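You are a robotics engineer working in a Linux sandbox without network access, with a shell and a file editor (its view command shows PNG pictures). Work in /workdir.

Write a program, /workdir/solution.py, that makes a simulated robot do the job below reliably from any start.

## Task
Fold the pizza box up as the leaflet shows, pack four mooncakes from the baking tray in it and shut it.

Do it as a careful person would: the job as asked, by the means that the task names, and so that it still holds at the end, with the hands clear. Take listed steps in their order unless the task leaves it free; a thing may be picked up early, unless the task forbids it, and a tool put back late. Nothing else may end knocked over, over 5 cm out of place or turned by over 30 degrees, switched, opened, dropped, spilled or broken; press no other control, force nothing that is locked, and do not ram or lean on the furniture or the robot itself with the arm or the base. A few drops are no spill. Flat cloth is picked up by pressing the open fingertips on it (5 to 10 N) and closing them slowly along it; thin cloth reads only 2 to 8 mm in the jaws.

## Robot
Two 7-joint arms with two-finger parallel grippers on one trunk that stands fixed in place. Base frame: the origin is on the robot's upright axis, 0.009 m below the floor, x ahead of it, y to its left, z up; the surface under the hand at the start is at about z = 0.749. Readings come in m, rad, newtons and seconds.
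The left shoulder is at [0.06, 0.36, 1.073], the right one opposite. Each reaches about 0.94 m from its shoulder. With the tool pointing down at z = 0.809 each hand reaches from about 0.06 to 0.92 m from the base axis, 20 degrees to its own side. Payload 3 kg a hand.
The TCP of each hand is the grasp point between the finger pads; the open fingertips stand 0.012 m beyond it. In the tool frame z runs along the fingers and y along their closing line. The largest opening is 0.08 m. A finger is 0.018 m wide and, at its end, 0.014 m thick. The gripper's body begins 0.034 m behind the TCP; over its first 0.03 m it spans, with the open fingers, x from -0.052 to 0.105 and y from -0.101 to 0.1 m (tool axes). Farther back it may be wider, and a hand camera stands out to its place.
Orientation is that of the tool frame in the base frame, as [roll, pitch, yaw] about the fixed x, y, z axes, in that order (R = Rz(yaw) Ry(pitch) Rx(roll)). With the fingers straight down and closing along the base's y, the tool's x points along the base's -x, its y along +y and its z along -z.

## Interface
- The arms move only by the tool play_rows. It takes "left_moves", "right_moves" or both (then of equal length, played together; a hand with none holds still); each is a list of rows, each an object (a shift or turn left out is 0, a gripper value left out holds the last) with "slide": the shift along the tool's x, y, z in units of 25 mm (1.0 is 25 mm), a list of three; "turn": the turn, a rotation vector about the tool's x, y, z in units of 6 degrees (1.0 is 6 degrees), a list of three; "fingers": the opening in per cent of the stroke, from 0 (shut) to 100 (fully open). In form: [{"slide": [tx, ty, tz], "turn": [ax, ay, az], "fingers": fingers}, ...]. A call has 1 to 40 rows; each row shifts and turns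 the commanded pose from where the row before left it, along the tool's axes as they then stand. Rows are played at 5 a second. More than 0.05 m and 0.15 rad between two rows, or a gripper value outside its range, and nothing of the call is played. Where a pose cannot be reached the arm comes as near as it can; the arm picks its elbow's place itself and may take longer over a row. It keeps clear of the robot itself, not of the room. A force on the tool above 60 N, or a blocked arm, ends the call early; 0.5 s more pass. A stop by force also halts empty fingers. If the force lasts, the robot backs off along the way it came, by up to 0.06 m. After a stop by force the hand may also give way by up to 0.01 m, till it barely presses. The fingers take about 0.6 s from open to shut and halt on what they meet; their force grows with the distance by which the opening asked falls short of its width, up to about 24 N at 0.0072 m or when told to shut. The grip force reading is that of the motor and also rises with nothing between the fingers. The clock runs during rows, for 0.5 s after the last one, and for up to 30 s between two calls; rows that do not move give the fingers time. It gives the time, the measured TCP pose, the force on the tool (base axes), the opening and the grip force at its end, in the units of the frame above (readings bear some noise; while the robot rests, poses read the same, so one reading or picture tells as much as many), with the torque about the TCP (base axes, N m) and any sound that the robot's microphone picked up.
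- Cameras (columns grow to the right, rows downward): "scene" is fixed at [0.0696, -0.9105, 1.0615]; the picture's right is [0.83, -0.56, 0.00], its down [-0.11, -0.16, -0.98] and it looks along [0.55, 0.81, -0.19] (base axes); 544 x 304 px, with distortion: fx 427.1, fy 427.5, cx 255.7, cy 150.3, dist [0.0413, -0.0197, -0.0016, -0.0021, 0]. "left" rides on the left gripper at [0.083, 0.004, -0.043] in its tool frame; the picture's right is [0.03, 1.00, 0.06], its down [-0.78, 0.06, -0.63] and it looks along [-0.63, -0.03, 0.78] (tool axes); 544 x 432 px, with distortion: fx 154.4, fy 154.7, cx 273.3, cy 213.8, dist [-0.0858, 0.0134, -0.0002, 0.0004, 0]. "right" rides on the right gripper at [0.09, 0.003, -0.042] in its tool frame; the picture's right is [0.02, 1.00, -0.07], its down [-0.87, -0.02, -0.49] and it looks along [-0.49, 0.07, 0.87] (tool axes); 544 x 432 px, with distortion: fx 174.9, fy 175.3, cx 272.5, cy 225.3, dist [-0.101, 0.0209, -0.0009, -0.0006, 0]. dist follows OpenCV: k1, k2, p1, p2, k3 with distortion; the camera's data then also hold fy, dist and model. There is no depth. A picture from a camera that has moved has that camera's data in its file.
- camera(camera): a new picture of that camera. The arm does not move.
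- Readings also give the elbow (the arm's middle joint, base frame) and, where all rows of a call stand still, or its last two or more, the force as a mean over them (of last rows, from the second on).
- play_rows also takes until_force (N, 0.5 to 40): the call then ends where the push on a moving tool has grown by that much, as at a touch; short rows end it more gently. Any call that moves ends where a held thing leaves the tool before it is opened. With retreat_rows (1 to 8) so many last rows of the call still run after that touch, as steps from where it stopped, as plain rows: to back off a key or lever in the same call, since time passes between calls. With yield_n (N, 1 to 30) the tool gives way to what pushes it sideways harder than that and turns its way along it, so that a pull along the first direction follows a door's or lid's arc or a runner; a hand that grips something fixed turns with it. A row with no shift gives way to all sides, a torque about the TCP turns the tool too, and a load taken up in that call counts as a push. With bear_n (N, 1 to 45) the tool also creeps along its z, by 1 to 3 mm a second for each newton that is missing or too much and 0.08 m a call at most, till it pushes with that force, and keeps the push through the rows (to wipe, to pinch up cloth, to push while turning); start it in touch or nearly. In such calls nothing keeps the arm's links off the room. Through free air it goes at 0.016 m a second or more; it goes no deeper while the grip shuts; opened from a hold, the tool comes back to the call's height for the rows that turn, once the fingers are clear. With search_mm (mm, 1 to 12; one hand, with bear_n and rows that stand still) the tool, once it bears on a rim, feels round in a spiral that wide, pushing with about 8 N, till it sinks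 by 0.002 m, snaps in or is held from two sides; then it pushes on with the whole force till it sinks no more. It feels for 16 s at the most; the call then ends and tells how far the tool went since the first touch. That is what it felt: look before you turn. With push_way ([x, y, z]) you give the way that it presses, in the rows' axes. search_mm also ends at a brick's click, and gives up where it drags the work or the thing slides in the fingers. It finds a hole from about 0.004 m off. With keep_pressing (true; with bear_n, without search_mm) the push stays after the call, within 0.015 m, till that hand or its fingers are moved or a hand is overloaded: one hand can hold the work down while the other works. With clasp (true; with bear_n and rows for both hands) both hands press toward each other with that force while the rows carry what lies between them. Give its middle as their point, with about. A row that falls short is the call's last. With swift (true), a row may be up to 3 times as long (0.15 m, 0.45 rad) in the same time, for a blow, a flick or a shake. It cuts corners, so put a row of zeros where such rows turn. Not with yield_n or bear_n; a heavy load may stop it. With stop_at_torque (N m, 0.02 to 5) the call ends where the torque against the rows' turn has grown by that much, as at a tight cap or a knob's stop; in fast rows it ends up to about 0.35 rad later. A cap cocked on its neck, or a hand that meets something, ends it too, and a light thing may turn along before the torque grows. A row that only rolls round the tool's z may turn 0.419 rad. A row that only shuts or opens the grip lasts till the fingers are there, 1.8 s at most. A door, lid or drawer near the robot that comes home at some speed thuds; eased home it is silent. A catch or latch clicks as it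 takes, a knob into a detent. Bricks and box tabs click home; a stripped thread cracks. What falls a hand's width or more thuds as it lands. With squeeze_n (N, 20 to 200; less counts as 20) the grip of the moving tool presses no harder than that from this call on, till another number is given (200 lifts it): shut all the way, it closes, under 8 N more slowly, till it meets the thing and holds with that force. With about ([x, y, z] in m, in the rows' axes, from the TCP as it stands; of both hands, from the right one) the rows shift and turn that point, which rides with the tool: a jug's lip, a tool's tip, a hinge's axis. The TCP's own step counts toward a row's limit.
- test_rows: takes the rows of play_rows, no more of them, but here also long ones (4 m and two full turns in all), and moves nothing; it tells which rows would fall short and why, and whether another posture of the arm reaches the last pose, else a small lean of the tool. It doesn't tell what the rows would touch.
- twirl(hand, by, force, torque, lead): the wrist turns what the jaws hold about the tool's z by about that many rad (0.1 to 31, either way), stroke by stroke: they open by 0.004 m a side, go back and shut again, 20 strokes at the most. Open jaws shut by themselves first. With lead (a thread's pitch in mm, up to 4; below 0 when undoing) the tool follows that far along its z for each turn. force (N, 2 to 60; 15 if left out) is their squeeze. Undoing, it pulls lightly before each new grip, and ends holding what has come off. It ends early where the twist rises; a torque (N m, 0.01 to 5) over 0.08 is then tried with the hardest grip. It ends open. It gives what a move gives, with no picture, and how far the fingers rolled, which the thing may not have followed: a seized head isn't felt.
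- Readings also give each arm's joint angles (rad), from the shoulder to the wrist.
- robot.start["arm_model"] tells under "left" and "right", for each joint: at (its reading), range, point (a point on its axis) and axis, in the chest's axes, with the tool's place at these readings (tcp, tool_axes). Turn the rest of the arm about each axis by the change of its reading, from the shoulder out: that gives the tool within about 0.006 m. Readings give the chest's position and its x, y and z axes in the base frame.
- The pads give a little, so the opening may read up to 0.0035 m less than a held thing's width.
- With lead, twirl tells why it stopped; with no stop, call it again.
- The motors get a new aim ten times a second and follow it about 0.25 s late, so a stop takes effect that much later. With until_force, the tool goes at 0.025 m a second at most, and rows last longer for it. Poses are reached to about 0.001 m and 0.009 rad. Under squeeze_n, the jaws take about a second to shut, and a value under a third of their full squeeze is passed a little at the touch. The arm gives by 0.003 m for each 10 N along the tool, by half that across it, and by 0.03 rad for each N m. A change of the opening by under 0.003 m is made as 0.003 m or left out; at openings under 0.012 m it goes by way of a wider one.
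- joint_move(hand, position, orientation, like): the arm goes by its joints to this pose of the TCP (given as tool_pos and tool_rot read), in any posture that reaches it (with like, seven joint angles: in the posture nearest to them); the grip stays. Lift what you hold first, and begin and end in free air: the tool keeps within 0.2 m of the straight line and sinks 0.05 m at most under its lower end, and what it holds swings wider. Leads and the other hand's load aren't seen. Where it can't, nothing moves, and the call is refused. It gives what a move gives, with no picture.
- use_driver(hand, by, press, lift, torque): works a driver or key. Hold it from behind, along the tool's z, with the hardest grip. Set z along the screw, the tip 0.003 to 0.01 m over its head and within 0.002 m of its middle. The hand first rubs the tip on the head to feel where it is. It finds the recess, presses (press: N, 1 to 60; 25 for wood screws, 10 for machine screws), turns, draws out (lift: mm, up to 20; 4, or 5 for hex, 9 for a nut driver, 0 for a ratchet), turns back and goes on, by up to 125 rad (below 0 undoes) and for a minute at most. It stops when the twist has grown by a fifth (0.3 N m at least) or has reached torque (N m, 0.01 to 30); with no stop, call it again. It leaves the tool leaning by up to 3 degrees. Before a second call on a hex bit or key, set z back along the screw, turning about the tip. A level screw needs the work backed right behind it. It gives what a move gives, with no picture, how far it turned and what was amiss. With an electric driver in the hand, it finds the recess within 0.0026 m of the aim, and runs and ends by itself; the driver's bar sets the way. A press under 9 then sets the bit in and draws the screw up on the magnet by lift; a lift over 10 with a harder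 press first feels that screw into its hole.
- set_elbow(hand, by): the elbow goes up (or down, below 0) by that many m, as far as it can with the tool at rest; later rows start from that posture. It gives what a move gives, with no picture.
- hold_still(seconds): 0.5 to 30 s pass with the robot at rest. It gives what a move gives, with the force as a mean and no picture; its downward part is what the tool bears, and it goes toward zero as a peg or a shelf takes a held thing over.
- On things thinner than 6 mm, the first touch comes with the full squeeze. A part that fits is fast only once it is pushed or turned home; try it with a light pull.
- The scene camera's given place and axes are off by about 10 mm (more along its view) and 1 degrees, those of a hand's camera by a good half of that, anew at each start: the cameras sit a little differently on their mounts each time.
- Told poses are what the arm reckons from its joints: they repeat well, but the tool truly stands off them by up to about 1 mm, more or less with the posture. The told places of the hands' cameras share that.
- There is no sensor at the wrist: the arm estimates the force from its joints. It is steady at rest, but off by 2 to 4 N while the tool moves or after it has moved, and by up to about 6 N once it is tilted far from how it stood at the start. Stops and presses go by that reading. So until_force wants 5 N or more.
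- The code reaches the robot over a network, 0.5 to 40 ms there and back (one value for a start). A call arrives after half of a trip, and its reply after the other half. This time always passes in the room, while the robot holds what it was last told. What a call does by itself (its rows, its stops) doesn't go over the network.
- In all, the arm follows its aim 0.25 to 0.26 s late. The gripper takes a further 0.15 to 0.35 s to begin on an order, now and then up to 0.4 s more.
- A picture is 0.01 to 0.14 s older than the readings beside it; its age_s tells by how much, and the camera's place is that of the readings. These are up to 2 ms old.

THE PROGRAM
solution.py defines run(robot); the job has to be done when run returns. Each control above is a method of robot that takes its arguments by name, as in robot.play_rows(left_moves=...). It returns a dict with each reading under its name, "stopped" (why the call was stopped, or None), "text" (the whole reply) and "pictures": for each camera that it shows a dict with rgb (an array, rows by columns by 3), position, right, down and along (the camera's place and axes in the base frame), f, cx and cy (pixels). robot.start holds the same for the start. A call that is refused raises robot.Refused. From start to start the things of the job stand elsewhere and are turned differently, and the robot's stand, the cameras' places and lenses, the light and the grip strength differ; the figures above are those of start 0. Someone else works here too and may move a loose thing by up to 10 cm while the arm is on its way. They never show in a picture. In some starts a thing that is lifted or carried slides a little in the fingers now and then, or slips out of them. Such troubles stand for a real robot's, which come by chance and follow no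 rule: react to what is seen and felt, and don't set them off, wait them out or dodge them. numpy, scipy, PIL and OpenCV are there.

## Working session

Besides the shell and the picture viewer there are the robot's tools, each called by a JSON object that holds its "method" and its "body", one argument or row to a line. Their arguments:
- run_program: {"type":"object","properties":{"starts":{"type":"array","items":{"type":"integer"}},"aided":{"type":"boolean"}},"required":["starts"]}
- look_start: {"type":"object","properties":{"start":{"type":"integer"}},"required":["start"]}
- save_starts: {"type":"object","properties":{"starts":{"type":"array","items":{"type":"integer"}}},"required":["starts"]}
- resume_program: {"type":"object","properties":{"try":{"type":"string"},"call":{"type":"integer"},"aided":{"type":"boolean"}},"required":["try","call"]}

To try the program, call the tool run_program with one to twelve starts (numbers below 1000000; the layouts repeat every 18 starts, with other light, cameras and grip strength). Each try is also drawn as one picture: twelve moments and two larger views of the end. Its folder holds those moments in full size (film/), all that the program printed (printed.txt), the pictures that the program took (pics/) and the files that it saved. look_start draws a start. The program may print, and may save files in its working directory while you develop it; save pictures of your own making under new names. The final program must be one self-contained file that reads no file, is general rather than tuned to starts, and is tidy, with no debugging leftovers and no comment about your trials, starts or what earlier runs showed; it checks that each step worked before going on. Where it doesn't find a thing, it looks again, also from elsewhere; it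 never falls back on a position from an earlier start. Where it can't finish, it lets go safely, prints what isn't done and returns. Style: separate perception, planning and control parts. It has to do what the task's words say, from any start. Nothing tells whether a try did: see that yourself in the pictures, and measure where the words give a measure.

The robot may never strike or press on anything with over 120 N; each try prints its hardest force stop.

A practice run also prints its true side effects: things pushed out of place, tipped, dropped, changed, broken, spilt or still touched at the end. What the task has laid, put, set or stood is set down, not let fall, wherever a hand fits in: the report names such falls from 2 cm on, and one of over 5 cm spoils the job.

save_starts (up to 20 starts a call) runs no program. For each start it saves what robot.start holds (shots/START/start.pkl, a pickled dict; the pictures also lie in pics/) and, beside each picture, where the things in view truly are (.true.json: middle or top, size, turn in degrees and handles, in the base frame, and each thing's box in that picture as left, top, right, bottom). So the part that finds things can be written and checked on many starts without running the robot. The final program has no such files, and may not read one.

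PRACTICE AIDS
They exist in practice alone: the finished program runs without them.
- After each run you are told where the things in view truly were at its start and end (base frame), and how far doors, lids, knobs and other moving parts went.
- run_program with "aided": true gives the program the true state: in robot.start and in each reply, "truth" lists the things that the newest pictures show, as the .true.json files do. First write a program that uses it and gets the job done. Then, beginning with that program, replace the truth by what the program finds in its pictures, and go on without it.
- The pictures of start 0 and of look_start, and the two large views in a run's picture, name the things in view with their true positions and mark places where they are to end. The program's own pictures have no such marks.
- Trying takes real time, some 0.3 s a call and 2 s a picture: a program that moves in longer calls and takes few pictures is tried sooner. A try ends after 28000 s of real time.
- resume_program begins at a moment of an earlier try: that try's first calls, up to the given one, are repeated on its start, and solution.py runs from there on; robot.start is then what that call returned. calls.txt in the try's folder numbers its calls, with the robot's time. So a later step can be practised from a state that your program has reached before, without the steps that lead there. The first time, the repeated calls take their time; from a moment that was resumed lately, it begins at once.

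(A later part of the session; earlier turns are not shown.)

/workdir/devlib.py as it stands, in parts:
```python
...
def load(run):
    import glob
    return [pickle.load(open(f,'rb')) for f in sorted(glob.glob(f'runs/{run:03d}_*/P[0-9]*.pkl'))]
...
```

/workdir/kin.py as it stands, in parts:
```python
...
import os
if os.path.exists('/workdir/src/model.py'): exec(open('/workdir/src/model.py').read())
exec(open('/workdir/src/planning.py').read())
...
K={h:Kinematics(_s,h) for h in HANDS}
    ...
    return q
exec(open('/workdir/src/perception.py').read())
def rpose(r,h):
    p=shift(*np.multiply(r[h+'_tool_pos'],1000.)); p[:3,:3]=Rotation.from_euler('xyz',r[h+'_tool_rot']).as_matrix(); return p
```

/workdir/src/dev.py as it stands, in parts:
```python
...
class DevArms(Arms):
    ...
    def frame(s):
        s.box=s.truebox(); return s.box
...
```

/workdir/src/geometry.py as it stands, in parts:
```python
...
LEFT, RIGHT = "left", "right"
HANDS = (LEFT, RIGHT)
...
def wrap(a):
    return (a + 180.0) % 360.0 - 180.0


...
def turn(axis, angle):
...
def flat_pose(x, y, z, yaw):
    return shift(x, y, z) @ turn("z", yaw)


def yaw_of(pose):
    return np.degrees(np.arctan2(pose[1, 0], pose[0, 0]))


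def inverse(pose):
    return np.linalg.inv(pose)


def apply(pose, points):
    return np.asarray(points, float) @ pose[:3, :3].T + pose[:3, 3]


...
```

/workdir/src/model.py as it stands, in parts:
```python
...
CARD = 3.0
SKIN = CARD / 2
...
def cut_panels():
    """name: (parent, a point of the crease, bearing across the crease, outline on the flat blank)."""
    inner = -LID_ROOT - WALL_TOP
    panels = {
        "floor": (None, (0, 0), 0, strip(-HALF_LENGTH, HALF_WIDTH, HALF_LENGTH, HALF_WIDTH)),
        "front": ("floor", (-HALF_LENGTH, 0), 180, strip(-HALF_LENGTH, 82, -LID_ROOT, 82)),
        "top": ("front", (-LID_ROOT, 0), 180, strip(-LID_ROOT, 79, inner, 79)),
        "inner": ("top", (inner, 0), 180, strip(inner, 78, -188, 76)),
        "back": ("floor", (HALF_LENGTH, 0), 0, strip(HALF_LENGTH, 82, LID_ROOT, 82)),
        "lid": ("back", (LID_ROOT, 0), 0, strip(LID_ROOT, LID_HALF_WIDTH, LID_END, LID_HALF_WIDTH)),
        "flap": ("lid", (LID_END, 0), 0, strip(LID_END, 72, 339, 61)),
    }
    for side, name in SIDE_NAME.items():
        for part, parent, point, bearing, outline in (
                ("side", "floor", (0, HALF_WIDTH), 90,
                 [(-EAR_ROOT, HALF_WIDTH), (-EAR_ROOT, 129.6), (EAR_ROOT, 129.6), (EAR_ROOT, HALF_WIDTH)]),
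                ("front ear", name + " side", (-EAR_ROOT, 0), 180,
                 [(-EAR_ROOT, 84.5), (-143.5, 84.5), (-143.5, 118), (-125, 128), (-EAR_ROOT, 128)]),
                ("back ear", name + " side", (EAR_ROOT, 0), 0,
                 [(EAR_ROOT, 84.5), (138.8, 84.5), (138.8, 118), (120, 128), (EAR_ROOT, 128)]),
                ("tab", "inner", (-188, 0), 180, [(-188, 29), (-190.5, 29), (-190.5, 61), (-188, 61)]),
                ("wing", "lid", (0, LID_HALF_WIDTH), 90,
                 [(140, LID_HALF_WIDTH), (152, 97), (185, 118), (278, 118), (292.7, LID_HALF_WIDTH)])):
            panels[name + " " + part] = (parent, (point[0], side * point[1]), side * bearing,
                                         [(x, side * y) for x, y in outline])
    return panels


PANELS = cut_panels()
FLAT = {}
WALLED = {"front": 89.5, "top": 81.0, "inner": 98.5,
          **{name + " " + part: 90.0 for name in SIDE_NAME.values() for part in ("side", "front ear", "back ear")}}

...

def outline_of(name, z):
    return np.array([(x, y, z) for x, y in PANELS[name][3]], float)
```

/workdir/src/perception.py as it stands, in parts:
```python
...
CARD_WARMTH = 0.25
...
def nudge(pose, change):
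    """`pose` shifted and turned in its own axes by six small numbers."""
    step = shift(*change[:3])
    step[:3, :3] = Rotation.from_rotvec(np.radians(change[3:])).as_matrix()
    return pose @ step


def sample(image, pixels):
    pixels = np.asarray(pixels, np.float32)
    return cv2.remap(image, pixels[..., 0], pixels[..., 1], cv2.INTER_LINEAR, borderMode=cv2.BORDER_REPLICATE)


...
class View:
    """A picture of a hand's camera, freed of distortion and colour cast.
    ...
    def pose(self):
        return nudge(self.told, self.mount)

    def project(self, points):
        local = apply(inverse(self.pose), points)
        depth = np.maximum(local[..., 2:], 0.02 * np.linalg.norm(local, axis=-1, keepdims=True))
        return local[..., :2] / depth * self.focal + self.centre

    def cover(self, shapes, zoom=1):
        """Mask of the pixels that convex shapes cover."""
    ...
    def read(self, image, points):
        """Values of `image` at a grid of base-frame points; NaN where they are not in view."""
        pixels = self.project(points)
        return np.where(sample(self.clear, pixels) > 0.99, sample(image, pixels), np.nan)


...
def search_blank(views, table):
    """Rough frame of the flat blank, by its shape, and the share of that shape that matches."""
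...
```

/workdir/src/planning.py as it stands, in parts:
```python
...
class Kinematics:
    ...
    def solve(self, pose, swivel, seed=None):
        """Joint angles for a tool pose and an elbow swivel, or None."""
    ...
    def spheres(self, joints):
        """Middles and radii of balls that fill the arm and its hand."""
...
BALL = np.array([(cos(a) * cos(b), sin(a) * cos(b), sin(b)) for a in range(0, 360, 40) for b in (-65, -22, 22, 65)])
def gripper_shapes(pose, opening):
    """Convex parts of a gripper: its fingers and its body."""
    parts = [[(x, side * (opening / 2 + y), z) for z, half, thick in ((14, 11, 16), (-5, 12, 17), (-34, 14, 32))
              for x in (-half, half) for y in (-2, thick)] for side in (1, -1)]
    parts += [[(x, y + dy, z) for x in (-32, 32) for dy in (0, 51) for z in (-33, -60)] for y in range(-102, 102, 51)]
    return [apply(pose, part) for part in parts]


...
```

{"method": "run_program", "body": {
  "starts": [0,4,9,15],
  "aided": true
}}

```text
start 0: the program ran to its end; ended at 49 s after 31 calls; force stops 0; side effects: none; picture: runs/055_start0/film.png
truly, at the start (base frame, m): pizza box middle [0.562, -0.139, 0.75], turned -159.0 degrees; mooncake middle [0.57, 0.201, 0.764], turned 138.0 degrees; pizza box inside top [0.562, -0.141, 0.752], turned -159.0 degrees; mooncake middle [0.432, 0.214, 0.764], turned 69.0 degrees; mooncake middle [0.504, 0.127, 0.764], turned -104.0 degrees; mooncake middle [0.471, 0.26, 0.764], turned -56.0 degrees; pizza box left back ear middle [0.699, -0.205, 0.75], turned to 0.0 degrees (shut 90.0, open 0.0); pizza box back wall middle [0.601, -0.243, 0.75], turned to -0.0 degrees (shut 90.0, open 0.0); pizza box left side middle [0.661, -0.102, 0.75], turned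 to 0.0 degrees (shut 90.0, open 0.0); box leaflet middle [0.809, -0.042, 0.882], turned -80.0 degrees; pizza box left lid wing middle [0.729, -0.311, 0.75], turned to 0.0 degrees (shut 90.0, open 0.0); pizza box lid middle [0.638, -0.342, 0.75], turned to 0.0 degrees (shut 90.0, open 0.0); pizza box right back ear middle [0.502, -0.279, 0.75], turned to 0.0 degrees (shut 90.0, open 0.0); pizza box right side middle [0.463, -0.176, 0.75], turned to 0.0 degrees (shut 90.0, open 0.0); pizza box left front ear middle [0.621, 0.003, 0.75], turned to -0.0 degrees (shut 90.0, open 0.0); pizza box front wall middle [0.523, -0.035, 0.75], turned to -0.0 degrees (shut 90.0, open 0.0)
truly, at the end (base frame, m): pizza box middle [0.562, -0.14, 0.75], turned -159.0 degrees; mooncake middle [0.57, 0.201, 0.764], turned 138.0 degrees; pizza box inside top [0.563, -0.141, 0.752], turned -159.0 degrees; mooncake middle [0.432, 0.214, 0.764], turned 69.0 degrees; mooncake middle [0.504, 0.127, 0.764], turned -104.0 degrees; mooncake middle [0.471, 0.26, 0.764], turned -56.0 degrees; pizza box front wall middle [0.523, -0.036, 0.75], turned to 0.0 degrees (shut 90.0, open 0.0); pizza box right side middle [0.463, -0.177, 0.75], turned to 0.0 degrees (shut 90.0, open 0.0); pizza box right front ear middle [0.424, -0.072, 0.75], turned to 0.0 degrees (shut 90.0, open 0.0); pizza box wall top middle [0.514, -0.01, 0.75], turned to -0.0 degrees (shut 90.0, open 0.0); pizza box inner wall middle [0.504, 0.015, 0.75], turned to -0.0 degrees (shut 90.0, open 0.0); pizza box left side middle [0.661, -0.102, 0.75], turned to 0.0 degrees (shut 90.0, open 0.0); pizza box left front ear middle [0.621, 0.003, 0.75], turned to 0.0 degrees (shut 90.0, open 0.0); pizza box back wall middle [0.601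, -0.243, 0.75], turned to 0.0 degrees (shut 90.0, open 0.0); pizza box right back ear middle [0.502, -0.28, 0.75], turned to 0.0 degrees (shut 90.0, open 0.0); pizza box left back ear middle [0.7, -0.206, 0.75], turned to 0.0 degrees (shut 90.0, open 0.0)
truly, parts that move: pizza box left back ear turns from 90 (shut) to 0 (open) degrees: 0 at the start, 0 to 0 on the way, 0 at the end; pizza box back wall turns from 90 (shut) to 0 (open) degrees: -0 at the start, -0 to -0 on the way, 0 at the end; pizza box left side turns from 90 (shut) to 0 (open) degrees: 0 at the start, 0 to 0 on the way, 0 at the end; pizza box left lid wing turns from 90 (shut) to 0 (open) degrees: 0 at the start, 0 to 0 on the way, 0 at the end; pizza box lid turns from 90 (shut) to 0 (open) degrees: 0 at the start, 0 to 0 on the way, -0 at the end; pizza box right back ear turns from 90 (shut) to 0 (open) degrees: 0 at the start, 0 to 0 on the way, 0 at the end; pizza box right side turns from 90 (shut) to 0 (open) degrees: 0 at the start, 0 to 0 on the way, 0 at the end; pizza box left front ear turns from 90 (shut) to 0 (open) degrees: -0 at the start, -0 to -0 on the way, 0 at the end
right touch 752.30 1.3 -> 752.30 7.8
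left touch 752.30 1.6 -> 752.20 5.7
[0.749, 0.752] 0.92

start 4: the program ran to its end; ended at 50 s after 31 calls; force stops 0; side effects: none; picture: runs/055_start4/film.png
truly, at the start (base frame, m): pizza box middle [0.556, -0.194, 0.734], turned 116.0 degrees; mooncake middle [0.559, 0.111, 0.748], turned -72.0 degrees; pizza box inside top [0.555, -0.195, 0.736], turned 116.0 degrees; mooncake middle [0.64, 0.153, 0.748], turned -3.0 degrees; mooncake middle [0.58, 0.169, 0.748], turned -127.0 degrees; mooncake middle [0.645, 0.086, 0.748], turned -27.0 degrees; baking tray middle [0.611, 0.132, 0.739], turned -15.0 degrees; pizza box front wall middle [0.656, -0.146, 0.734], turned to -0.0 degrees (shut 90.0, open 0.0); box leaflet middle [0.837, -0.278, 0.866], turned -100.0 degrees; pizza box wall top middle [0.681, -0.135, 0.734], turned to 0.0 degrees (shut 90.0, open 0.0); pizza box left front ear middle [0.703, -0.241, 0.734], turned to -0.0 degrees (shut 90.0, open 0.0); pizza box left side middle [0.602, -0.29, 0.734], turned to -0.0 degrees (shut 90.0, open 0.0); pizza box inner wall middle [0.705, -0.123, 0.734], turned to 0.0 degrees (shut 90.0, open 0.0); pizza box right front ear middle [0.612, -0.05, 0.734], turned to 0.0 degrees (shut 90.0, open 0.0); pizza box right side middle [0.51, -0.099, 0.734], turned to 0.0 degrees (shut 90.0, open 0.0); pizza box back wall middle [0.456, -0.242, 0.734], turned to 0.0 degrees (shut 90.0, open 0.0)
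truly, at the end (base frame, m): pizza box middle [0.559, -0.192, 0.734], turned 116.0 degrees; mooncake middle [0.559, 0.111, 0.748], turned -72.0 degrees; pizza box inside top [0.557, -0.193, 0.736], turned 116.0 degrees; mooncake middle [0.64, 0.153, 0.748], turned -3.0 degrees; mooncake middle [0.58, 0.169, 0.748], turned -127.0 degrees; mooncake middle [0.645, 0.086, 0.748], turned -27.0 degrees; pizza box front wall middle [0.658, -0.144, 0.734], turned to 0.1 degrees (shut 90.0, open 0.0); pizza box right side middle [0.513, -0.097, 0.734], turned to 0.0 degrees (shut 90.0, open 0.0); pizza box right front ear middle [0.614, -0.049, 0.734], turned to 0.0 degrees (shut 90.0, open 0.0); pizza box wall top middle [0.683, -0.132, 0.735], turned to 0.0 degrees (shut 90.0, open 0.0); pizza box inner wall middle [0.707, -0.121, 0.735], turned to 0.0 degrees (shut 90.0, open 0.0); pizza box left side middle [0.604, -0.288, 0.734], turned to 0.0 degrees (shut 90.0, open 0.0); pizza box left front ear middle [0.706, -0.239, 0.734], turned to 0.0 degrees (shut 90.0, open 0.0); pizza box back wall middle [0.459, -0.241, 0.734], turned to 0.0 degrees (shut 90.0, open 0.0); pizza box right back ear middle [0.413, -0.145, 0.734], turned to 0.0 degrees (shut 90.0, open 0.0); pizza box left back ear middle [0.505, -0.335, 0.734], turned to 0.0 degrees (shut 90.0, open 0.0)
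truly, parts that move: pizza box front wall turns from 90 (shut) to 0 (open) degrees: -0 at the start, -0 to 0.1 on the way, 0.1 at the end; pizza box wall top turns from 90 (shut) to 0 (open) degrees: 0 at the start, 0 to 0 on the way, 0 at the end; pizza box left front ear turns from 90 (shut) to 0 (open) degrees: -0 at the start, -0 to -0 on the way, 0 at the end; pizza box left side turns from 90 (shut) to 0 (open) degrees: -0 at the start, -0 to -0 on the way, 0 at the end; pizza box inner wall turns from 90 (shut) to 0 (open) degrees: 0 at the start, 0 to 0 on the way, 0 at the end; pizza box right front ear turns from 90 (shut) to 0 (open) degrees: 0 at the start, 0 to 0 on the way, 0 at the end; pizza box right side turns from 90 (shut) to 0 (open) degrees: 0 at the start, 0 to 0 on the way, 0 at the end; pizza box back wall turns from 90 (shut) to 0 (open) degrees: 0 at the start, 0 to 0 on the way, 0 at the end
right touch 735.90 -0.9 -> 735.80 5.8
left touch 736.30 4.1 -> 736.20 5.9
[0.733, 0.736] 0.49

start 9: the program ran to its end; ended at 50 s after 31 calls; force stops 0; side effects: none; picture: runs/055_start9/film.png
truly, at the start (base frame, m): pizza box middle [0.528, -0.246, 0.737], turned -156.0 degrees; mooncake middle [0.431, 0.164, 0.75], turned 68.0 degrees; pizza box inside top [0.529, -0.248, 0.739], turned -156.0 degrees; mooncake middle [0.48, 0.209, 0.75], turned 2.0 degrees; mooncake middle [0.558, 0.143, 0.75], turned 84.0 degrees; mooncake middle [0.482, 0.13, 0.75], turned -38.0 degrees; baking tray middle [0.493, 0.169, 0.742], turned -137.0 degrees; pizza box left side middle [0.625, -0.204, 0.737], turned to 0.0 degrees (shut 90.0, open 0.0); pizza box front wall middle [0.484, -0.144, 0.737], turned to -0.0 degrees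 (shut 90.0, open 0.0); pizza box left front ear middle [0.58, -0.101, 0.737], turned to -0.0 degrees (shut 90.0, open 0.0); pizza box wall top middle [0.473, -0.119, 0.737], turned to -0.0 degrees (shut 90.0, open 0.0); pizza box inner wall middle [0.462, -0.095, 0.737], turned to 0.0 degrees (shut 90.0, open 0.0); pizza box back wall middle [0.572, -0.348, 0.737], turned to -0.0 degrees (shut 90.0, open 0.0); pizza box left back ear middle [0.669, -0.305, 0.737], turned to 0.0 degrees (shut 90.0, open 0.0); box leaflet middle [0.82, -0.121, 0.868], turned -82.0 degrees; pizza box right side middle [0.431, -0.288, 0.737], turned to 0.0 degrees (shut 90.0, open 0.0)
truly, at the end (base frame, m): pizza box middle [0.529, -0.246, 0.737], turned -156.0 degrees; mooncake middle [0.431, 0.164, 0.75], turned 68.0 degrees; pizza box inside top [0.53, -0.248, 0.739], turned -156.0 degrees; mooncake middle [0.48, 0.209, 0.75], turned 2.0 degrees; mooncake middle [0.558, 0.143, 0.75], turned 84.0 degrees; mooncake middle [0.482, 0.13, 0.75], turned -38.0 degrees; pizza box front wall middle [0.485, -0.145, 0.737], turned to 0.0 degrees (shut 90.0, open 0.0); pizza box wall top middle [0.474, -0.12, 0.737], turned to -0.0 degrees (shut 90.0, open 0.0); pizza box right front ear middle [0.387, -0.185, 0.737], turned to 0.0 degrees (shut 90.0, open 0.0); pizza box right side middle [0.432, -0.288, 0.737], turned to 0.0 degrees (shut 90.0, open 0.0); pizza box inner wall middle [0.463, -0.095, 0.737], turned to -0.0 degrees (shut 90.0, open 0.0); pizza box left front ear middle [0.581, -0.101, 0.737], turned to 0.0 degrees (shut 90.0, open 0.0); pizza box left side middle [0.626, -0.204, 0.737], turned to 0.0 degrees (shut 90.0, open 0.0); pizza box back wall middle [0.573, -0.348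, 0.737], turned to -0.0 degrees (shut 90.0, open 0.0); pizza box right back ear middle [0.476, -0.389, 0.737], turned to 0.0 degrees (shut 90.0, open 0.0); pizza box left back ear middle [0.67, -0.305, 0.737], turned to 0.0 degrees (shut 90.0, open 0.0)
truly, parts that move: pizza box left side turns from 90 (shut) to 0 (open) degrees: 0 at the start, 0 to 0 on the way, 0 at the end; pizza box front wall turns from 90 (shut) to 0 (open) degrees: -0 at the start, -0 to -0 on the way, 0 at the end; pizza box left front ear turns from 90 (shut) to 0 (open) degrees: -0 at the start, -0 to -0 on the way, 0 at the end; pizza box wall top turns from 90 (shut) to 0 (open) degrees: -0 at the start, -0 to -0 on the way, -0 at the end; pizza box inner wall turns from 90 (shut) to 0 (open) degrees: 0 at the start, 0 to 0 on the way, -0 at the end; pizza box back wall turns from 90 (shut) to 0 (open) degrees: -0 at the start, -0 to -0 on the way, -0 at the end; pizza box left back ear turns from 90 (shut) to 0 (open) degrees: 0 at the start, 0 to 0 on the way, 0 at the end; pizza box right side turns from 90 (shut) to 0 (open) degrees: 0 at the start, 0 to 0 on the way, 0 at the end
right touch 739.10 0.3 -> 739.00 7.2
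left touch 739.60 3.4 -> 739.50 6.5
[0.736, 0.739] 0.82

start 15: the program ran to its end; ended at 52 s after 31 calls; force stops 0; side effects: none; picture: runs/055_start15/film.png
truly, at the start (base frame, m): pizza box middle [0.459, -0.28, 0.74], turned 167.0 degrees; mooncake middle [0.383, 0.006, 0.754], turned 45.0 degrees; pizza box inside top [0.458, -0.281, 0.742], turned 167.0 degrees; mooncake middle [0.483, 0.022, 0.754], turned -43.0 degrees; mooncake middle [0.364, 0.099, 0.754], turned 12.0 degrees; mooncake middle [0.438, 0.097, 0.754], turned 51.0 degrees; pizza box left side middle [0.562, -0.304, 0.74], turned to 0.0 degrees (shut 90.0, open 0.0); pizza box back wall middle [0.433, -0.387, 0.74], turned to -0.0 degrees (shut 90.0, open 0.0); pizza box front wall middle [0.484, -0.172, 0.74], turned to -0.0 degrees (shut 90.0, open 0.0); pizza box right side middle [0.356, -0.255, 0.74], turned to 0.0 degrees (shut 90.0, open 0.0); pizza box left back ear middle [0.536, -0.411, 0.74], turned to 0.0 degrees (shut 90.0, open 0.0); pizza box wall top middle [0.49, -0.145, 0.74], turned to -0.0 degrees (shut 90.0, open 0.0); pizza box left front ear middle [0.587, -0.194, 0.74], turned to -0.0 degrees (shut 90.0, open 0.0); pizza box right back ear middle [0.331, -0.363, 0.74], turned to 0.0 degrees (shut 90.0, open 0.0); pizza box right front ear middle [0.382, -0.146, 0.74], turned to -0.0 degrees (shut 90.0, open 0.0); pizza box inner wall middle [0.496, -0.119, 0.74], turned to 0.0 degrees (shut 90.0, open 0.0)
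truly, at the end (base frame, m): pizza box middle [0.459, -0.28, 0.74], turned 167.0 degrees; mooncake middle [0.383, 0.006, 0.754], turned 45.0 degrees; pizza box inside top [0.459, -0.282, 0.742], turned 167.0 degrees; mooncake middle [0.483, 0.022, 0.754], turned -43.0 degrees; mooncake middle [0.364, 0.099, 0.754], turned 12.0 degrees; mooncake middle [0.438, 0.097, 0.754], turned 51.0 degrees; pizza box front wall middle [0.484, -0.172, 0.74], turned to 0.0 degrees (shut 90.0, open 0.0); pizza box wall top middle [0.491, -0.146, 0.74], turned to -0.0 degrees (shut 90.0, open 0.0); pizza box right front ear middle [0.382, -0.147, 0.74], turned to 0.0 degrees (shut 90.0, open 0.0); pizza box inner wall middle [0.497, -0.119, 0.74], turned to -0.0 degrees (shut 90.0, open 0.0); pizza box right side middle [0.356, -0.256, 0.74], turned to 0.0 degrees (shut 90.0, open 0.0); pizza box left front ear middle [0.587, -0.195, 0.74], turned to 0.0 degrees (shut 90.0, open 0.0); pizza box left side middle [0.562, -0.304, 0.74], turned to 0.0 degrees (shut 90.0, open 0.0); pizza box back wall middle [0.434, -0.388, 0.74], turned to -0.0 degrees (shut 90.0, open 0.0); pizza box right back ear middle [0.331, -0.363, 0.74], turned to 0.0 degrees (shut 90.0, open 0.0); pizza box left back ear middle [0.536, -0.412, 0.74], turned to 0.0 degrees (shut 90.0, open 0.0)
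truly, parts that move: pizza box left side turns from 90 (shut) to 0 (open) degrees: 0 at the start, 0 to 0 on the way, 0 at the end; pizza box back wall turns from 90 (shut) to 0 (open) degrees: -0 at the start, -0 to -0 on the way, -0 at the end; pizza box front wall turns from 90 (shut) to 0 (open) degrees: -0 at the start, -0 to -0 on the way, 0 at the end; pizza box right side turns from 90 (shut) to 0 (open) degrees: 0 at the start, 0 to 0 on the way, 0 at the end; pizza box left back ear turns from 90 (shut) to 0 (open) degrees: 0 at the start, 0 to 0 on the way, 0 at the end; pizza box wall top turns from 90 (shut) to 0 (open) degrees: -0 at the start, -0 to -0 on the way, -0 at the end; pizza box left front ear turns from 90 (shut) to 0 (open) degrees: -0 at the start, -0 to -0 on the way, 0 at the end; pizza box right back ear turns from 90 (shut) to 0 (open) degrees: 0 at the start, 0 to 0 on the way, 0 at the end
right touch 742.20 1.8 -> 742.10 6.4
left touch 742.20 0.8 -> 742.20 4.5
[0.739, 0.742] 0.57
```

```bash
cd /workdir; cat >> kin.py <<'E'
import glob
def hiding(st,h):
    hide=[s for k in HANDS for s in gripper_shapes(rpose(st,k),1000*st[k+'_gripper_width'])]
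    o=LEFT if h==RIGHT else RIGHT
    return hide+[m+1.15*r*BALL for m,r in zip(*K[o].spheres(np.array(st[o+'_joint angles'])))]
def views(d,mounts=None):
    out=[]; mounts=mounts or {h:np.zeros(6) for h in HANDS}
    for f in sorted(glob.glob(f'/workdir/runs/{d}/P[0-9]*.pkl')):
        p=pickle.load(open(f,'rb')); (h,pic),=p['pictures'].items()
        if h=='scene': continue
        v=View(pic,mounts[h],hiding(p['state'],h)); v.hand=h; v.n=p['n']; v.raw=pic; v.truth=p.get('truth',[]); v.state=p['state']; v.T={t['name'].replace('pizza box ',''):t for t in v.truth}; out.append(v)
    return out
def tile(ims,cols,out='/workdir/tmp/a.png',scale=1):
    ims=list(ims)
    while len(ims)%cols: ims.append(ims[0]*0)
    a=np.vstack([np.hstack(ims[i:i+cols]) for i in range(0,len(ims),cols)])
    if scale!=1: a=cv2.resize(a,None,fx=scale,fy=scale,interpolation=cv2.INTER_AREA if scale<1 else cv2.INTER_CUBIC)
    cv2.imwrite(out,a[...,::-1] if a.ndim==3 else a)
def vis(v): return np.ascontiguousarray(np.clip(v.rgb*190*(0.5+0.5*v.clear[...,None]),0,255).astype('uint8'))
E
cat > tmp/q.py <<'E'
from kin import *
for s in (0,4,9,15):
    V=views(f'055_start{s}')
    print(s,[(v.n,*(np.array(v.T['pizza box']['centre'][:2])*1000).round().astype(int).tolist()) for v in V if 'pizza box' in v.T])
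V=views('055_start4'); tile([vis(v) for v in V],4,scale=.6)
E
./q tmp/q.py
```

```text
0 [(3, 562, -139), (5, 562, -139), (7, 562, -139), (9, 562, -139), (15, 562, -139), (17, 562, -139), (19, 562, -139), (21, 562, -139), (23, 562, -139), (25, 562, -139), (27, 562, -139)]
4 [(3, 556, -194), (5, 556, -194), (7, 556, -194), (9, 556, -194), (15, 557, -193), (17, 557, -193), (19, 557, -193), (21, 557, -193), (23, 557, -193), (25, 557, -193), (27, 557, -193)]
9 [(3, 528, -246), (5, 528, -246), (7, 528, -246), (9, 528, -246), (15, 528, -246), (17, 528, -246), (19, 528, -246), (21, 528, -246), (23, 528, -246), (25, 528, -246), (27, 528, -246)]
15 [(3, 459, -280), (5, 459, -280), (7, 459, -280), (9, 459, -280), (15, 459, -280), (17, 459, -280), (19, 459, -280), (21, 459, -280), (23, 459, -280), (25, 459, -280), (27, 459, -280)]
```

View /workdir/tmp/a.png

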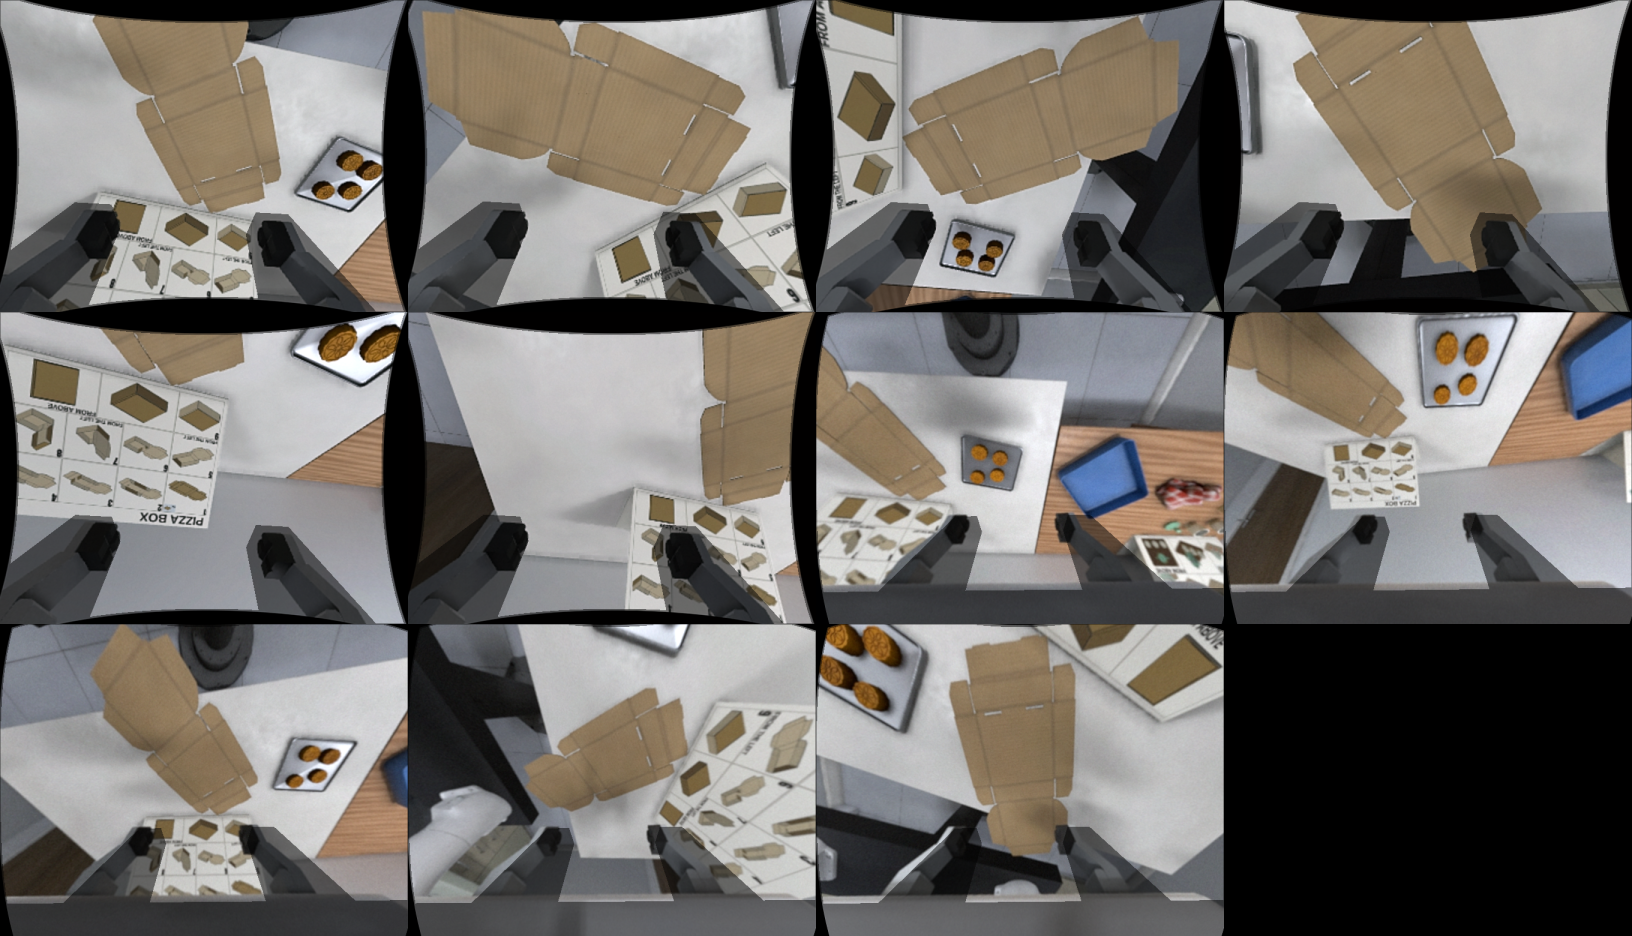

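```bash
cd /workdir; python3 - <<'E'
s=open('src/model.py').read()
i=s.index('FLAT = {}')
s=s[:i]+'''

def outline_of(name, z):
    return np.array([(x, y, z) for x, y in PANELS[name][3]], float)


def mark_edges():
    """Points along all panels' edges: the panel's number, the point, the edge's direction."""
    marks = []
    for number, name in enumerate(PANELS):
        corners = outline_of(name, 0.0)
        for a, b in zip(corners, np.roll(corners, -1, axis=0)):
            length = np.linalg.norm(b - a)
            marks += [(number, a + (b - a) * along / length, (b - a) / length)
                      for along in np.linspace(3.0, length - 3.0, int(length / 5.0))]
    return [np.array(column) for column in zip(*marks)]


EDGE_PANEL, EDGE_POINT, EDGE_WAY = mark_edges()


class Box:
    """The box's frame and the angles {panel: angle} of its creases."""

    def __init__(self, frame, angles=()):
        self.frame = frame
        self.angles = {**dict.fromkeys(PANELS, 0.0), **dict(angles)}

    def changed(self, change):
        """The box after a change of some angles and of x, y, z, yaw, pitch or roll in its own axes."""
        x, y, z, yaw, pitch, roll = (change.get(key, 0.0) for key in ("x", "y", "z", "yaw", "pitch", "roll"))
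        return Box(self.frame @ flat_pose(x, y, z, yaw) @ turn("y", pitch) @ turn("x", roll),
                   {name: angle + change.get(name, 0.0) for name, angle in self.angles.items()})

    def poses(self):
        """Where each panel of the flat blank is carried to, in the base frame."""
        poses = {}
        for name, (parent, _, _, _) in PANELS.items():
            there, back = CREASES[name]
            poses[name] = poses.get(parent, self.frame) @ there @ turn("y", -self.angles[name]) @ back
        return poses

    def carry(self, panels, points):
        """Base-frame places of points of the flat blank that lie on the numbered panels."""
        poses = np.array(list(self.poses().values()))[panels]
        return np.einsum("nij,nj->ni", poses[:, :3, :3], points) + poses[:, :3, 3]

    def slabs(self):
        return [apply(pose, np.r_[outline_of(name, 0.0), outline_of(name, CARD)]) for name, pose in self.poses().items()]
'''
s=s.replace('''PANELS = cut_panels()
''','''PANELS = cut_panels()
CREASES = {name: (flat_pose(*point, SKIN, bearing), inverse(flat_pose(*point, SKIN, bearing)))
           for name, (_, point, bearing, _) in PANELS.items()}
''')
open('src/model.py','w').write(s)
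E
cat >> src/perception.py <<'E'


def silhouette(view, box):
    """Marks of the box that lie on its outline in a view: panels, points, pixels and outward normals."""
    covered = view.cover(box.slabs(), zoom=2).astype(np.float32)
    under, over, ahead = (view.project(box.carry(EDGE_PANEL, EDGE_POINT + offset))
                          for offset in (0.0, (0.0, 0.0, CARD), EDGE_WAY))
    across = (ahead - under)[:, ::-1] * (1.0, -1.0)
    across /= np.linalg.norm(across, axis=1, keepdims=True) + 1e-9
    found = []
    for normals in (across, -across):
        upper = (((over - under) * normals).sum(axis=1) > 0)[:, None]
        pixels = np.where(upper, over, under)
        probes = pixels[:, None] + np.array([-3.0, -1.5, 1.2, 2.5, 4.0])[:, None] * normals[:, None]
        keep = (np.all((sample(covered, 2 * probes) > 0.5) == (True, True, False, False, False), axis=1)
                & np.all(sample(view.clear, probes) > 0.99, axis=1))
        found.append((EDGE_PANEL[keep], (EDGE_POINT + upper * (0.0, 0.0, CARD))[keep], pixels[keep], normals[keep]))
    return [np.concatenate(column) for column in zip(*found)]


def trace_edge(view, pixels, normals, reach):
    """How far along each normal the brown ends; NaN where it does not within `reach` pixels."""
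    steps = np.arange(-reach - 4.0, reach + 4.1, 0.5)
    probes = pixels[:, None] + steps[:, None] * normals[:, None]
    brown = np.clip((sample(view.warmth, probes) - CARD_WARMTH) / 0.3 + 0.5, 0.0, 1.0)
    drop = ndimage.correlate1d(brown, np.r_[np.ones(7), 0.0, -np.ones(7)] / 7.0, mode="nearest")
    drop *= (ndimage.minimum_filter1d(sample(view.clear, probes), 13) > 0.99) & (np.abs(steps) <= reach)
    rough = (drop * (1.0 - 0.3 * np.abs(steps) / reach)).argmax(axis=1)
    slope = np.abs(ndimage.gaussian_filter1d(sample(view.grey, probes), 1.4, order=1, mode="nearest"))
    peak = (slope * (np.abs(steps - steps[rough, None]) <= 2.0)).argmax(axis=1)
    weight = slope ** 3 * (np.abs(steps - steps[peak, None]) <= 1.5) + 1e-12
    return np.where(drop[np.arange(len(rough)), rough] > 0.45, weight @ steps / weight.sum(axis=1), np.nan)


def fit_box(views, box, spread, mounts=(), reaches=(14.0, 8.0, 4.0, 3.0)):
    """Fits the box's outline to the views.

    `spread` tells what may change (see Box.changed) and by about how much; the camera corrections
    in `mounts` are adjusted too.  Gives the box, the uncertainty left and the share of outline found.
    """
    scale = np.r_[list(spread.values()), np.tile((5.0, 5.0, 5.0, 0.7, 0.7, 0.7), len(mounts))]
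    values = np.concatenate([np.zeros(len(spread)), *mounts]) / scale

    def settle(values):
        for mount, correction in zip(mounts, (values * scale)[len(spread):].reshape(-1, 6)):
            mount[:] = correction
        return box.changed(dict(zip(spread, values * scale)))

    def misses(values):
        trial = settle(values)
        return np.concatenate([[0.0]] + [((view.project(trial.carry(panels, points)) - seen) * normals).sum(axis=1)
                                         for view, panels, points, seen, normals in matches])

    for reach in reaches:
        matches, expected = [], 1
        for view in views:
            panels, points, pixels, normals = silhouette(view, settle(values))
            if len(panels):
                offsets = trace_edge(view, pixels, normals, reach)
                ok = np.isfinite(offsets)
                matches.append((view, panels[ok], points[ok], pixels[ok] + offsets[ok, None] * normals[ok], normals[ok]))
                expected += len(panels)
        for tolerance in (reach / 2.0, reach / 3.0, reach / 4.0):
            miss = misses(values)
            slopes = np.transpose([(misses(values + step) - miss) / 0.01 for step in 0.01 * np.eye(len(values))])
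            weighted = slopes.T * 0.25 / (1.0 + (miss / tolerance) ** 2)
            information = weighted @ slopes + np.eye(len(values))
            values = values - np.linalg.solve(information, weighted @ miss + values)
    doubt = dict(zip(spread, np.sqrt(np.diag(np.linalg.inv(information))) * scale))
    return settle(values), doubt, np.sum(np.abs(misses(values)) < 1.5) / expected
E
cat > tmp/q.py <<'E'
from kin import *
import time
for s,z in ((0,749.25),(4,733.0),(9,736.3),(15,739.15)):
    M={h:np.zeros(6) for h in HANDS}
    V=views(f'055_start{s}',M); t=time.time()
    B,sc=search_blank(V,z)
    box,d,sh=fit_box(V,Box(B),dict(x=20,y=20,yaw=5),list(M.values()))
    T=V[0].T['pizza box']
    print(s,box.frame[:3,3],'%.2f'%yaw_of(box.frame),T['centre'],wrap(T['yaw']+90),'%.2f'%sh,M,'%.1fs'%(time.time()-t))
    for v in V:
        b,d,sh=fit_box([v],box,dict(x=5,y=5,yaw=3),reaches=(4,3)); D=inverse(box.frame)@b.frame
        print('   %s %.1f %.1f %.2f s%.2f'%(v.hand[0],*D[:2,3],yaw_of(D),sh),end='')
    print()
    b,d,sh=fit_box(V,box,dict(x=20,y=20,yaw=5,z=10),list(M.values())); print('   free z %.2f'%(b.frame[2,3]-z),d['z'])
E
./q tmp/q.py
```

```text
0 [ 561.18 -139.75  749.25] -69.43 [0.562, -0.139, 0.75] -69.0 0.99 {'left': array([ 3.34, -4.8 , -8.85, -0.34,  0.3 , -0.26]), 'right': array([ 6.87, -0.23,  0.69, -0.26,  0.07, -0.11])} 1.0s
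   r 0.5 -0.0 -0.02 s1.00   r 0.1 0.2 -0.00 s1.00   r -0.5 0.5 -0.03 s0.99   r 0.1 -0.0 -0.07 s0.98   r -0.5 -0.5 -0.01 s1.00   r -0.5 -0.5 -0.01 s0.99   l 0.5 0.0 0.07 s0.99   l -0.4 -0.1 0.10 s1.00   l 0.3 0.3 0.01 s1.00   l 0.1 -0.0 0.01 s0.99   l 0.0 0.0 0.00 s1.00
   free z -1.07 0.40535242302230706
4 [ 556.17 -193.91  733.  ] -154.50 [0.556, -0.194, 0.734] -154.0 0.95 {'left': array([10.69,  5.89, -7.46,  0.29, -0.19,  0.35]), 'right': array([-2.38,  0.  , -2.66, -0.22, -0.16, -0.39])} 1.0s
   r 1.4 0.3 -0.06 s0.97   r -0.1 -0.1 0.17 s0.97   r 0.1 -0.0 -0.02 s0.95   r 1.0 -0.0 0.01 s0.98   r 0.2 -1.2 -0.21 s0.99   r -0.9 -0.2 -0.23 s1.00   l -0.7 0.9 -0.03 s0.98   l -0.1 -0.1 0.13 s0.98   l -0.6 0.0 -0.01 s0.95   l -0.3 -0.1 -0.05 s0.94   l -0.2 -0.1 -0.13 s0.94
   free z -1.00 0.48207424728706083
9 [ 527.96 -245.9   736.3 ] -66.56 [0.528, -0.246, 0.737] -66.0 0.98 {'left': array([ 1.2 , -0.37, -0.64, -0.14,  0.63,  0.23]), 'right': array([ 5.72, -0.89, -7.27, -0.56,  0.13, -0.85])} 1.0s
   r 0.4 -0.2 0.04 s0.99   r -0.0 0.1 0.04 s1.00   r -0.4 0.1 0.06 s0.99   r -0.2 -0.4 -0.02 s0.99   r -1.3 -1.7 -0.01 s1.00   r -0.5 -0.2 0.03 s0.98   l 0.5 -0.7 -0.19 s0.99   l -0.9 -0.4 -0.04 s1.00   l 0.3 0.6 0.06 s0.99   l 0.3 -0.1 0.01 s1.00   l 0.0 0.4 -0.02 s1.00
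   free z -2.67 0.4288788522976281
15 [ 458.71 -280.37  739.15] -103.23 [0.459, -0.28, 0.74] -103.0 0.96 {'left': array([ 5.96, -1.85, -3.3 ,  0.  , -0.73,  0.09]), 'right': array([ -1.5 ,  -1.28, -13.36,  -0.37,   0.5 ,   0.13])} 0.9s
   r 0.0 0.1 0.06 s0.98   r 1.1 0.3 -0.17 s0.94   r -0.9 0.0 -0.02 s0.97   r 0.5 0.4 -0.02 s0.95   r 0.0 0.0 -0.00 s1.00   r -0.1 -0.6 0.10 s0.97   l 0.1 0.6 0.08 s0.97   l -0.4 -0.7 -0.03 s1.00   l -0.1 -0.1 0.07 s0.98   l -0.7 0.3 0.10 s1.00   l 0.0 -0.4 0.10 s0.99
   free z -1.92 0.6297443100405798
```

```bash
cd /workdir; cat > tmp/q.py <<'E'
from kin import *
import collections
R=collections.defaultdict(list)
for s,z in ((0,749.25),(4,733.0),(9,736.3),(15,739.15)):
    M={h:np.zeros(6) for h in HANDS}
    V=views(f'055_start{s}',M)
    B,sc=search_blank(V,z)
    box,d,sh=fit_box(V,Box(B),dict(x=20,y=20,yaw=5),list(M.values()))
    # true frame from all truth entries
    loc={'back wall':(86.6,0),'front wall':(-86.6,0),'left side':(0,81.6),'right side':(0,-81.6),'lid':(134.6,0),'lid flap':(298.5,0),'wall top':(-134.6,0),'inner wall':(-141.5,0)}
    T={}
    for v in V[:4]: T.update(v.T)
    E=np.array([apply(inverse(box.frame),np.array(T[k]['pivot'])*1000)[:2]-p for k,p in loc.items() if k in T]); print(s,'truth-fit',E.mean(0),len(E),'yaw %.2f'%np.degrees(np.polyfit([p[0] for k,p in loc.items() if k in T],E[:,1],1)[0]),end=' px:')
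    for v in V:
        pa,po,px,n=silhouette(v,box); off=trace_edge(v,px,n,3.0); print(' %s%.2f'%(v.hand[0],np.nanmedian(off)),end='')
        for i in range(len(pa)):
            j=np.argmin(np.linalg.norm(EDGE_POINT[:,:2]-po[i,:2],axis=1)+100*(EDGE_PANEL!=pa[i])); w=EDGE_WAY[j]; nn=np.array([w[1],-w[0],0])
            g=(v.project(apply(box.frame,po[i]+nn))-px[i])@n[i]
            if np.isfinite(off[i]) and abs(g)>0.55: R[list(PANELS)[pa[i]],int(round(np.degrees(np.arctan2(*(nn*np.sign(g))[1::-1]))))].append((off[i]/abs(g),po[i,2]))
    print()
for k in sorted(R):
    r=np.array(R[k]); print(k,len(r),'top %.2f bottom %.2f'%tuple(np.median(r[r[:,1]==z,0]) if (r[:,1]==z).any() else np.nan for z in (3,0)),end=' | ')
E
./q tmp/q.py
```

```text
0 truth-fit [-0.52  0.56] 7 yaw 0.06 px: r-0.06 r0.13 r-0.13 r0.14 r-0.35 r-0.13 l-0.02 l-0.21 l-0.19 l0.08 l0.04
4 truth-fit [0.18 0.38] 6 yaw 0.06 px: r-0.21 r0.22 r-0.14 r0.10 r-0.31 r-0.05 l-0.07 l-0.05 l-0.15 l-0.09 l0.12
9 truth-fit [ 0.05 -0.15] 6 yaw 0.23 px: r-0.04 r0.01 r-0.05 r0.00 r-1.29 r-0.05 l-0.45 l-0.37 l-0.19 l0.05 l0.06
15 truth-fit [-0.8 -0.4] 6 yaw 0.19 px: r-0.03 r0.53 r0.13 r-0.41Traceback (most recent call last):
  File "/workdir/tmp/q.py", line 15, in <module>
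    pa,po,px,n=silhouette(v,box); off=trace_edge(v,px,n,3.0); print(' %s%.2f'%(v.hand[0],np.nanmedian(off)),end='')
                                      ~~~~~~~~~~^^^^^^^^^^^^
  File "<string>", line 139, in trace_edge
  File "<string>", line 18, in sample
cv2.error: OpenCV(4.12.0) /io/opencv/modules/imgproc/src/imgwarp.cpp:1703: error: (-215:Assertion failed) !_map1.empty() in function 'remap'
```

```bash
cd /workdir; sed -i 's/pa,po,px,n=silhouette(v,box); off/pa,po,px,n=silhouette(v,box)\n        if not len(pa): continue\n        off/' tmp/q.py; ./q tmp/q.py | tail -1 | sed 's/top //g; s/bottom //g' | tr -d "'(),"
```

```text
back 0 22 1.56 1.31 | far back ear -90 8 -0.70 -0.71 | far back ear 0 117 0.38 0.43 | far back ear 62 76 -0.09 -0.93 | far back ear 90 155 -0.05 -0.52 | far front ear -90 12 -0.75 -0.35 | far front ear 90 215 -0.23 0.49 | far front ear 118 104 -0.60 -1.31 | far front ear 180 155 -0.09 -0.07 | far side 90 813 0.10 0.01 | far side 180 1 nan 1.06 | far tab 180 145 0.16 0.64 | far wing 20 106 -0.62 nan | far wing 90 349 -0.63 -1.44 | far wing 122 173 0.41 0.27 | far wing 149 72 0.84 0.63 | flap -75 101 -0.04 nan | flap 0 258 -0.10 nan | flap 75 119 0.22 nan | front -180 6 1.32 0.48 | inner -180 412 -0.25 0.22 | inner -92 226 0.28 0.33 | inner 92 220 0.35 0.33 | lid -90 27 1.08 1.43 | lid 0 23 0.79 nan | lid 90 35 1.17 1.78 | near back ear -90 179 -0.15 -0.01 | near back ear -62 80 -0.15 -1.65 | near back ear 0 103 0.25 0.35 | near back ear 90 8 -0.80 -0.86 | near front ear -180 132 -0.23 -0.15 | near front ear -118 88 -0.54 -0.66 | near front ear -90 192 -0.21 -0.34 | near front ear 90 8 -0.81 -0.19 | near side -180 1 nan 0.42 | near side -90 859 0.10 0.27 | near side 0 1 0.95 nan | near tab -180 128 0.07 0.52 | near wing -149 64 0.16 0.32 | near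 wing -122 158 0.19 0.50 | near wing -90 321 -0.67 -0.52 | near wing -20 78 -0.52 nan | top -90 6 -0.19 -0.34 | top 90 7 0.16 -0.18 | 
```

```bash
cd /workdir; sed -i 's/(152, 97), (185, 118), (278, 118)/(151.5, 97), (184, 117.4), (277.7, 117.4)/' src/model.py; cat > tmp/q.py <<'E'
from kin import *
import kin
src=open('/workdir/src/perception.py').read()
src2=src.replace('return nudge(self.told, self.mount)','return nudge(self.told, self.mount[:6])').replace('return local[..., :2] / depth * self.focal + self.centre','u=local[..., :2] / depth; return u * self.focal*(1+self.mount[6]/100+self.mount[7]/100*np.minimum((u*u).sum(-1,keepdims=True),6)) + self.centre+self.mount[8:10]').replace('0.7, 0.7, 0.7)','0.7, 0.7, 0.7,1,1,2,2)').replace('reshape(-1, 6)','reshape(-1, 10)')
for n,code in ((6,src),(10,src2)):
  exec(code,kin.__dict__)
  for s,z in ((0,749.25),(4,733.0),(9,736.3),(15,739.15)):
    M={h:np.zeros(n) for h in HANDS}
    V=kin.views(f'055_start{s}',M)
    B,sc=kin.search_blank(V,z)
    box,d,sh=kin.fit_box(V,Box(B),dict(x=20,y=20,yaw=5),list(M.values()))
    r=[]
    for v in V:
        pa,po,px,nn=kin.silhouette(v,box)
        if len(pa): r+=list(kin.trace_edge(v,px,nn,3.0))
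    print(s,box.frame[:2,3],'%.2f'%yaw_of(box.frame),'mad %.3f'%np.nanmedian(np.abs(r)),M[LEFT],M[RIGHT])
E
./q tmp/q.py
```

```text
0 [ 561.2  -139.79] -69.44 mad 0.201 [ 3.37 -4.64 -8.71 -0.32  0.3  -0.25] [ 6.91 -0.29  0.77 -0.26  0.07 -0.1 ]
4 [ 556.14 -193.96] -154.51 mad 0.303 [10.71  5.95 -7.37  0.3  -0.19  0.35] [-2.31  0.22 -2.52 -0.17 -0.17 -0.36]
9 [ 527.95 -245.93] -66.57 mad 0.232 [ 1.4  -0.31 -0.52 -0.12  0.59  0.23] [ 5.68 -0.91 -7.17 -0.56  0.14 -0.85]
15 [ 458.7  -280.39] -103.21 mad 0.313 [ 5.91 -1.71 -3.25  0.02 -0.73  0.09] [ -1.67  -1.29 -13.14  -0.37   0.53   0.12]
0 [ 561.26 -139.78] -69.40 mad 0.170 [ 2.62 -5.23 -7.76 -0.25  0.33 -0.25 -0.29 -0.01 -0.36 -0.49] [ 6.25 -1.39  2.04 -0.13 -0.01 -0.13 -0.17 -0.11 -0.74 -1.13]
4 [ 556.09 -193.89] -154.46 mad 0.279 [ 8.95  4.95 -4.95  0.43 -0.16  0.37 -0.63 -0.1  -0.95 -0.95] [-2.93 -0.67 -1.59 -0.11 -0.21 -0.4  -0.18 -0.12 -0.82 -1.08]
9 [ 528.03 -245.93] -66.54 mad 0.187 [ 1.51 -0.32 -1.65 -0.22  0.52  0.2   0.28  0.13 -0.37  0.51] [ 5.41 -1.98 -7.43 -0.41  0.19 -0.85  0.18  0.11  0.03 -1.2 ]
15 [ 458.7  -280.37] -103.24 mad 0.288 [ 6.39 -2.6  -4.41  0.1  -0.7   0.12  0.53 -0.08  0.48 -1.03] [ -2.39  -1.02 -12.63  -0.35   0.51   0.15  -0.2    0.02  -0.75   0.15]
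```

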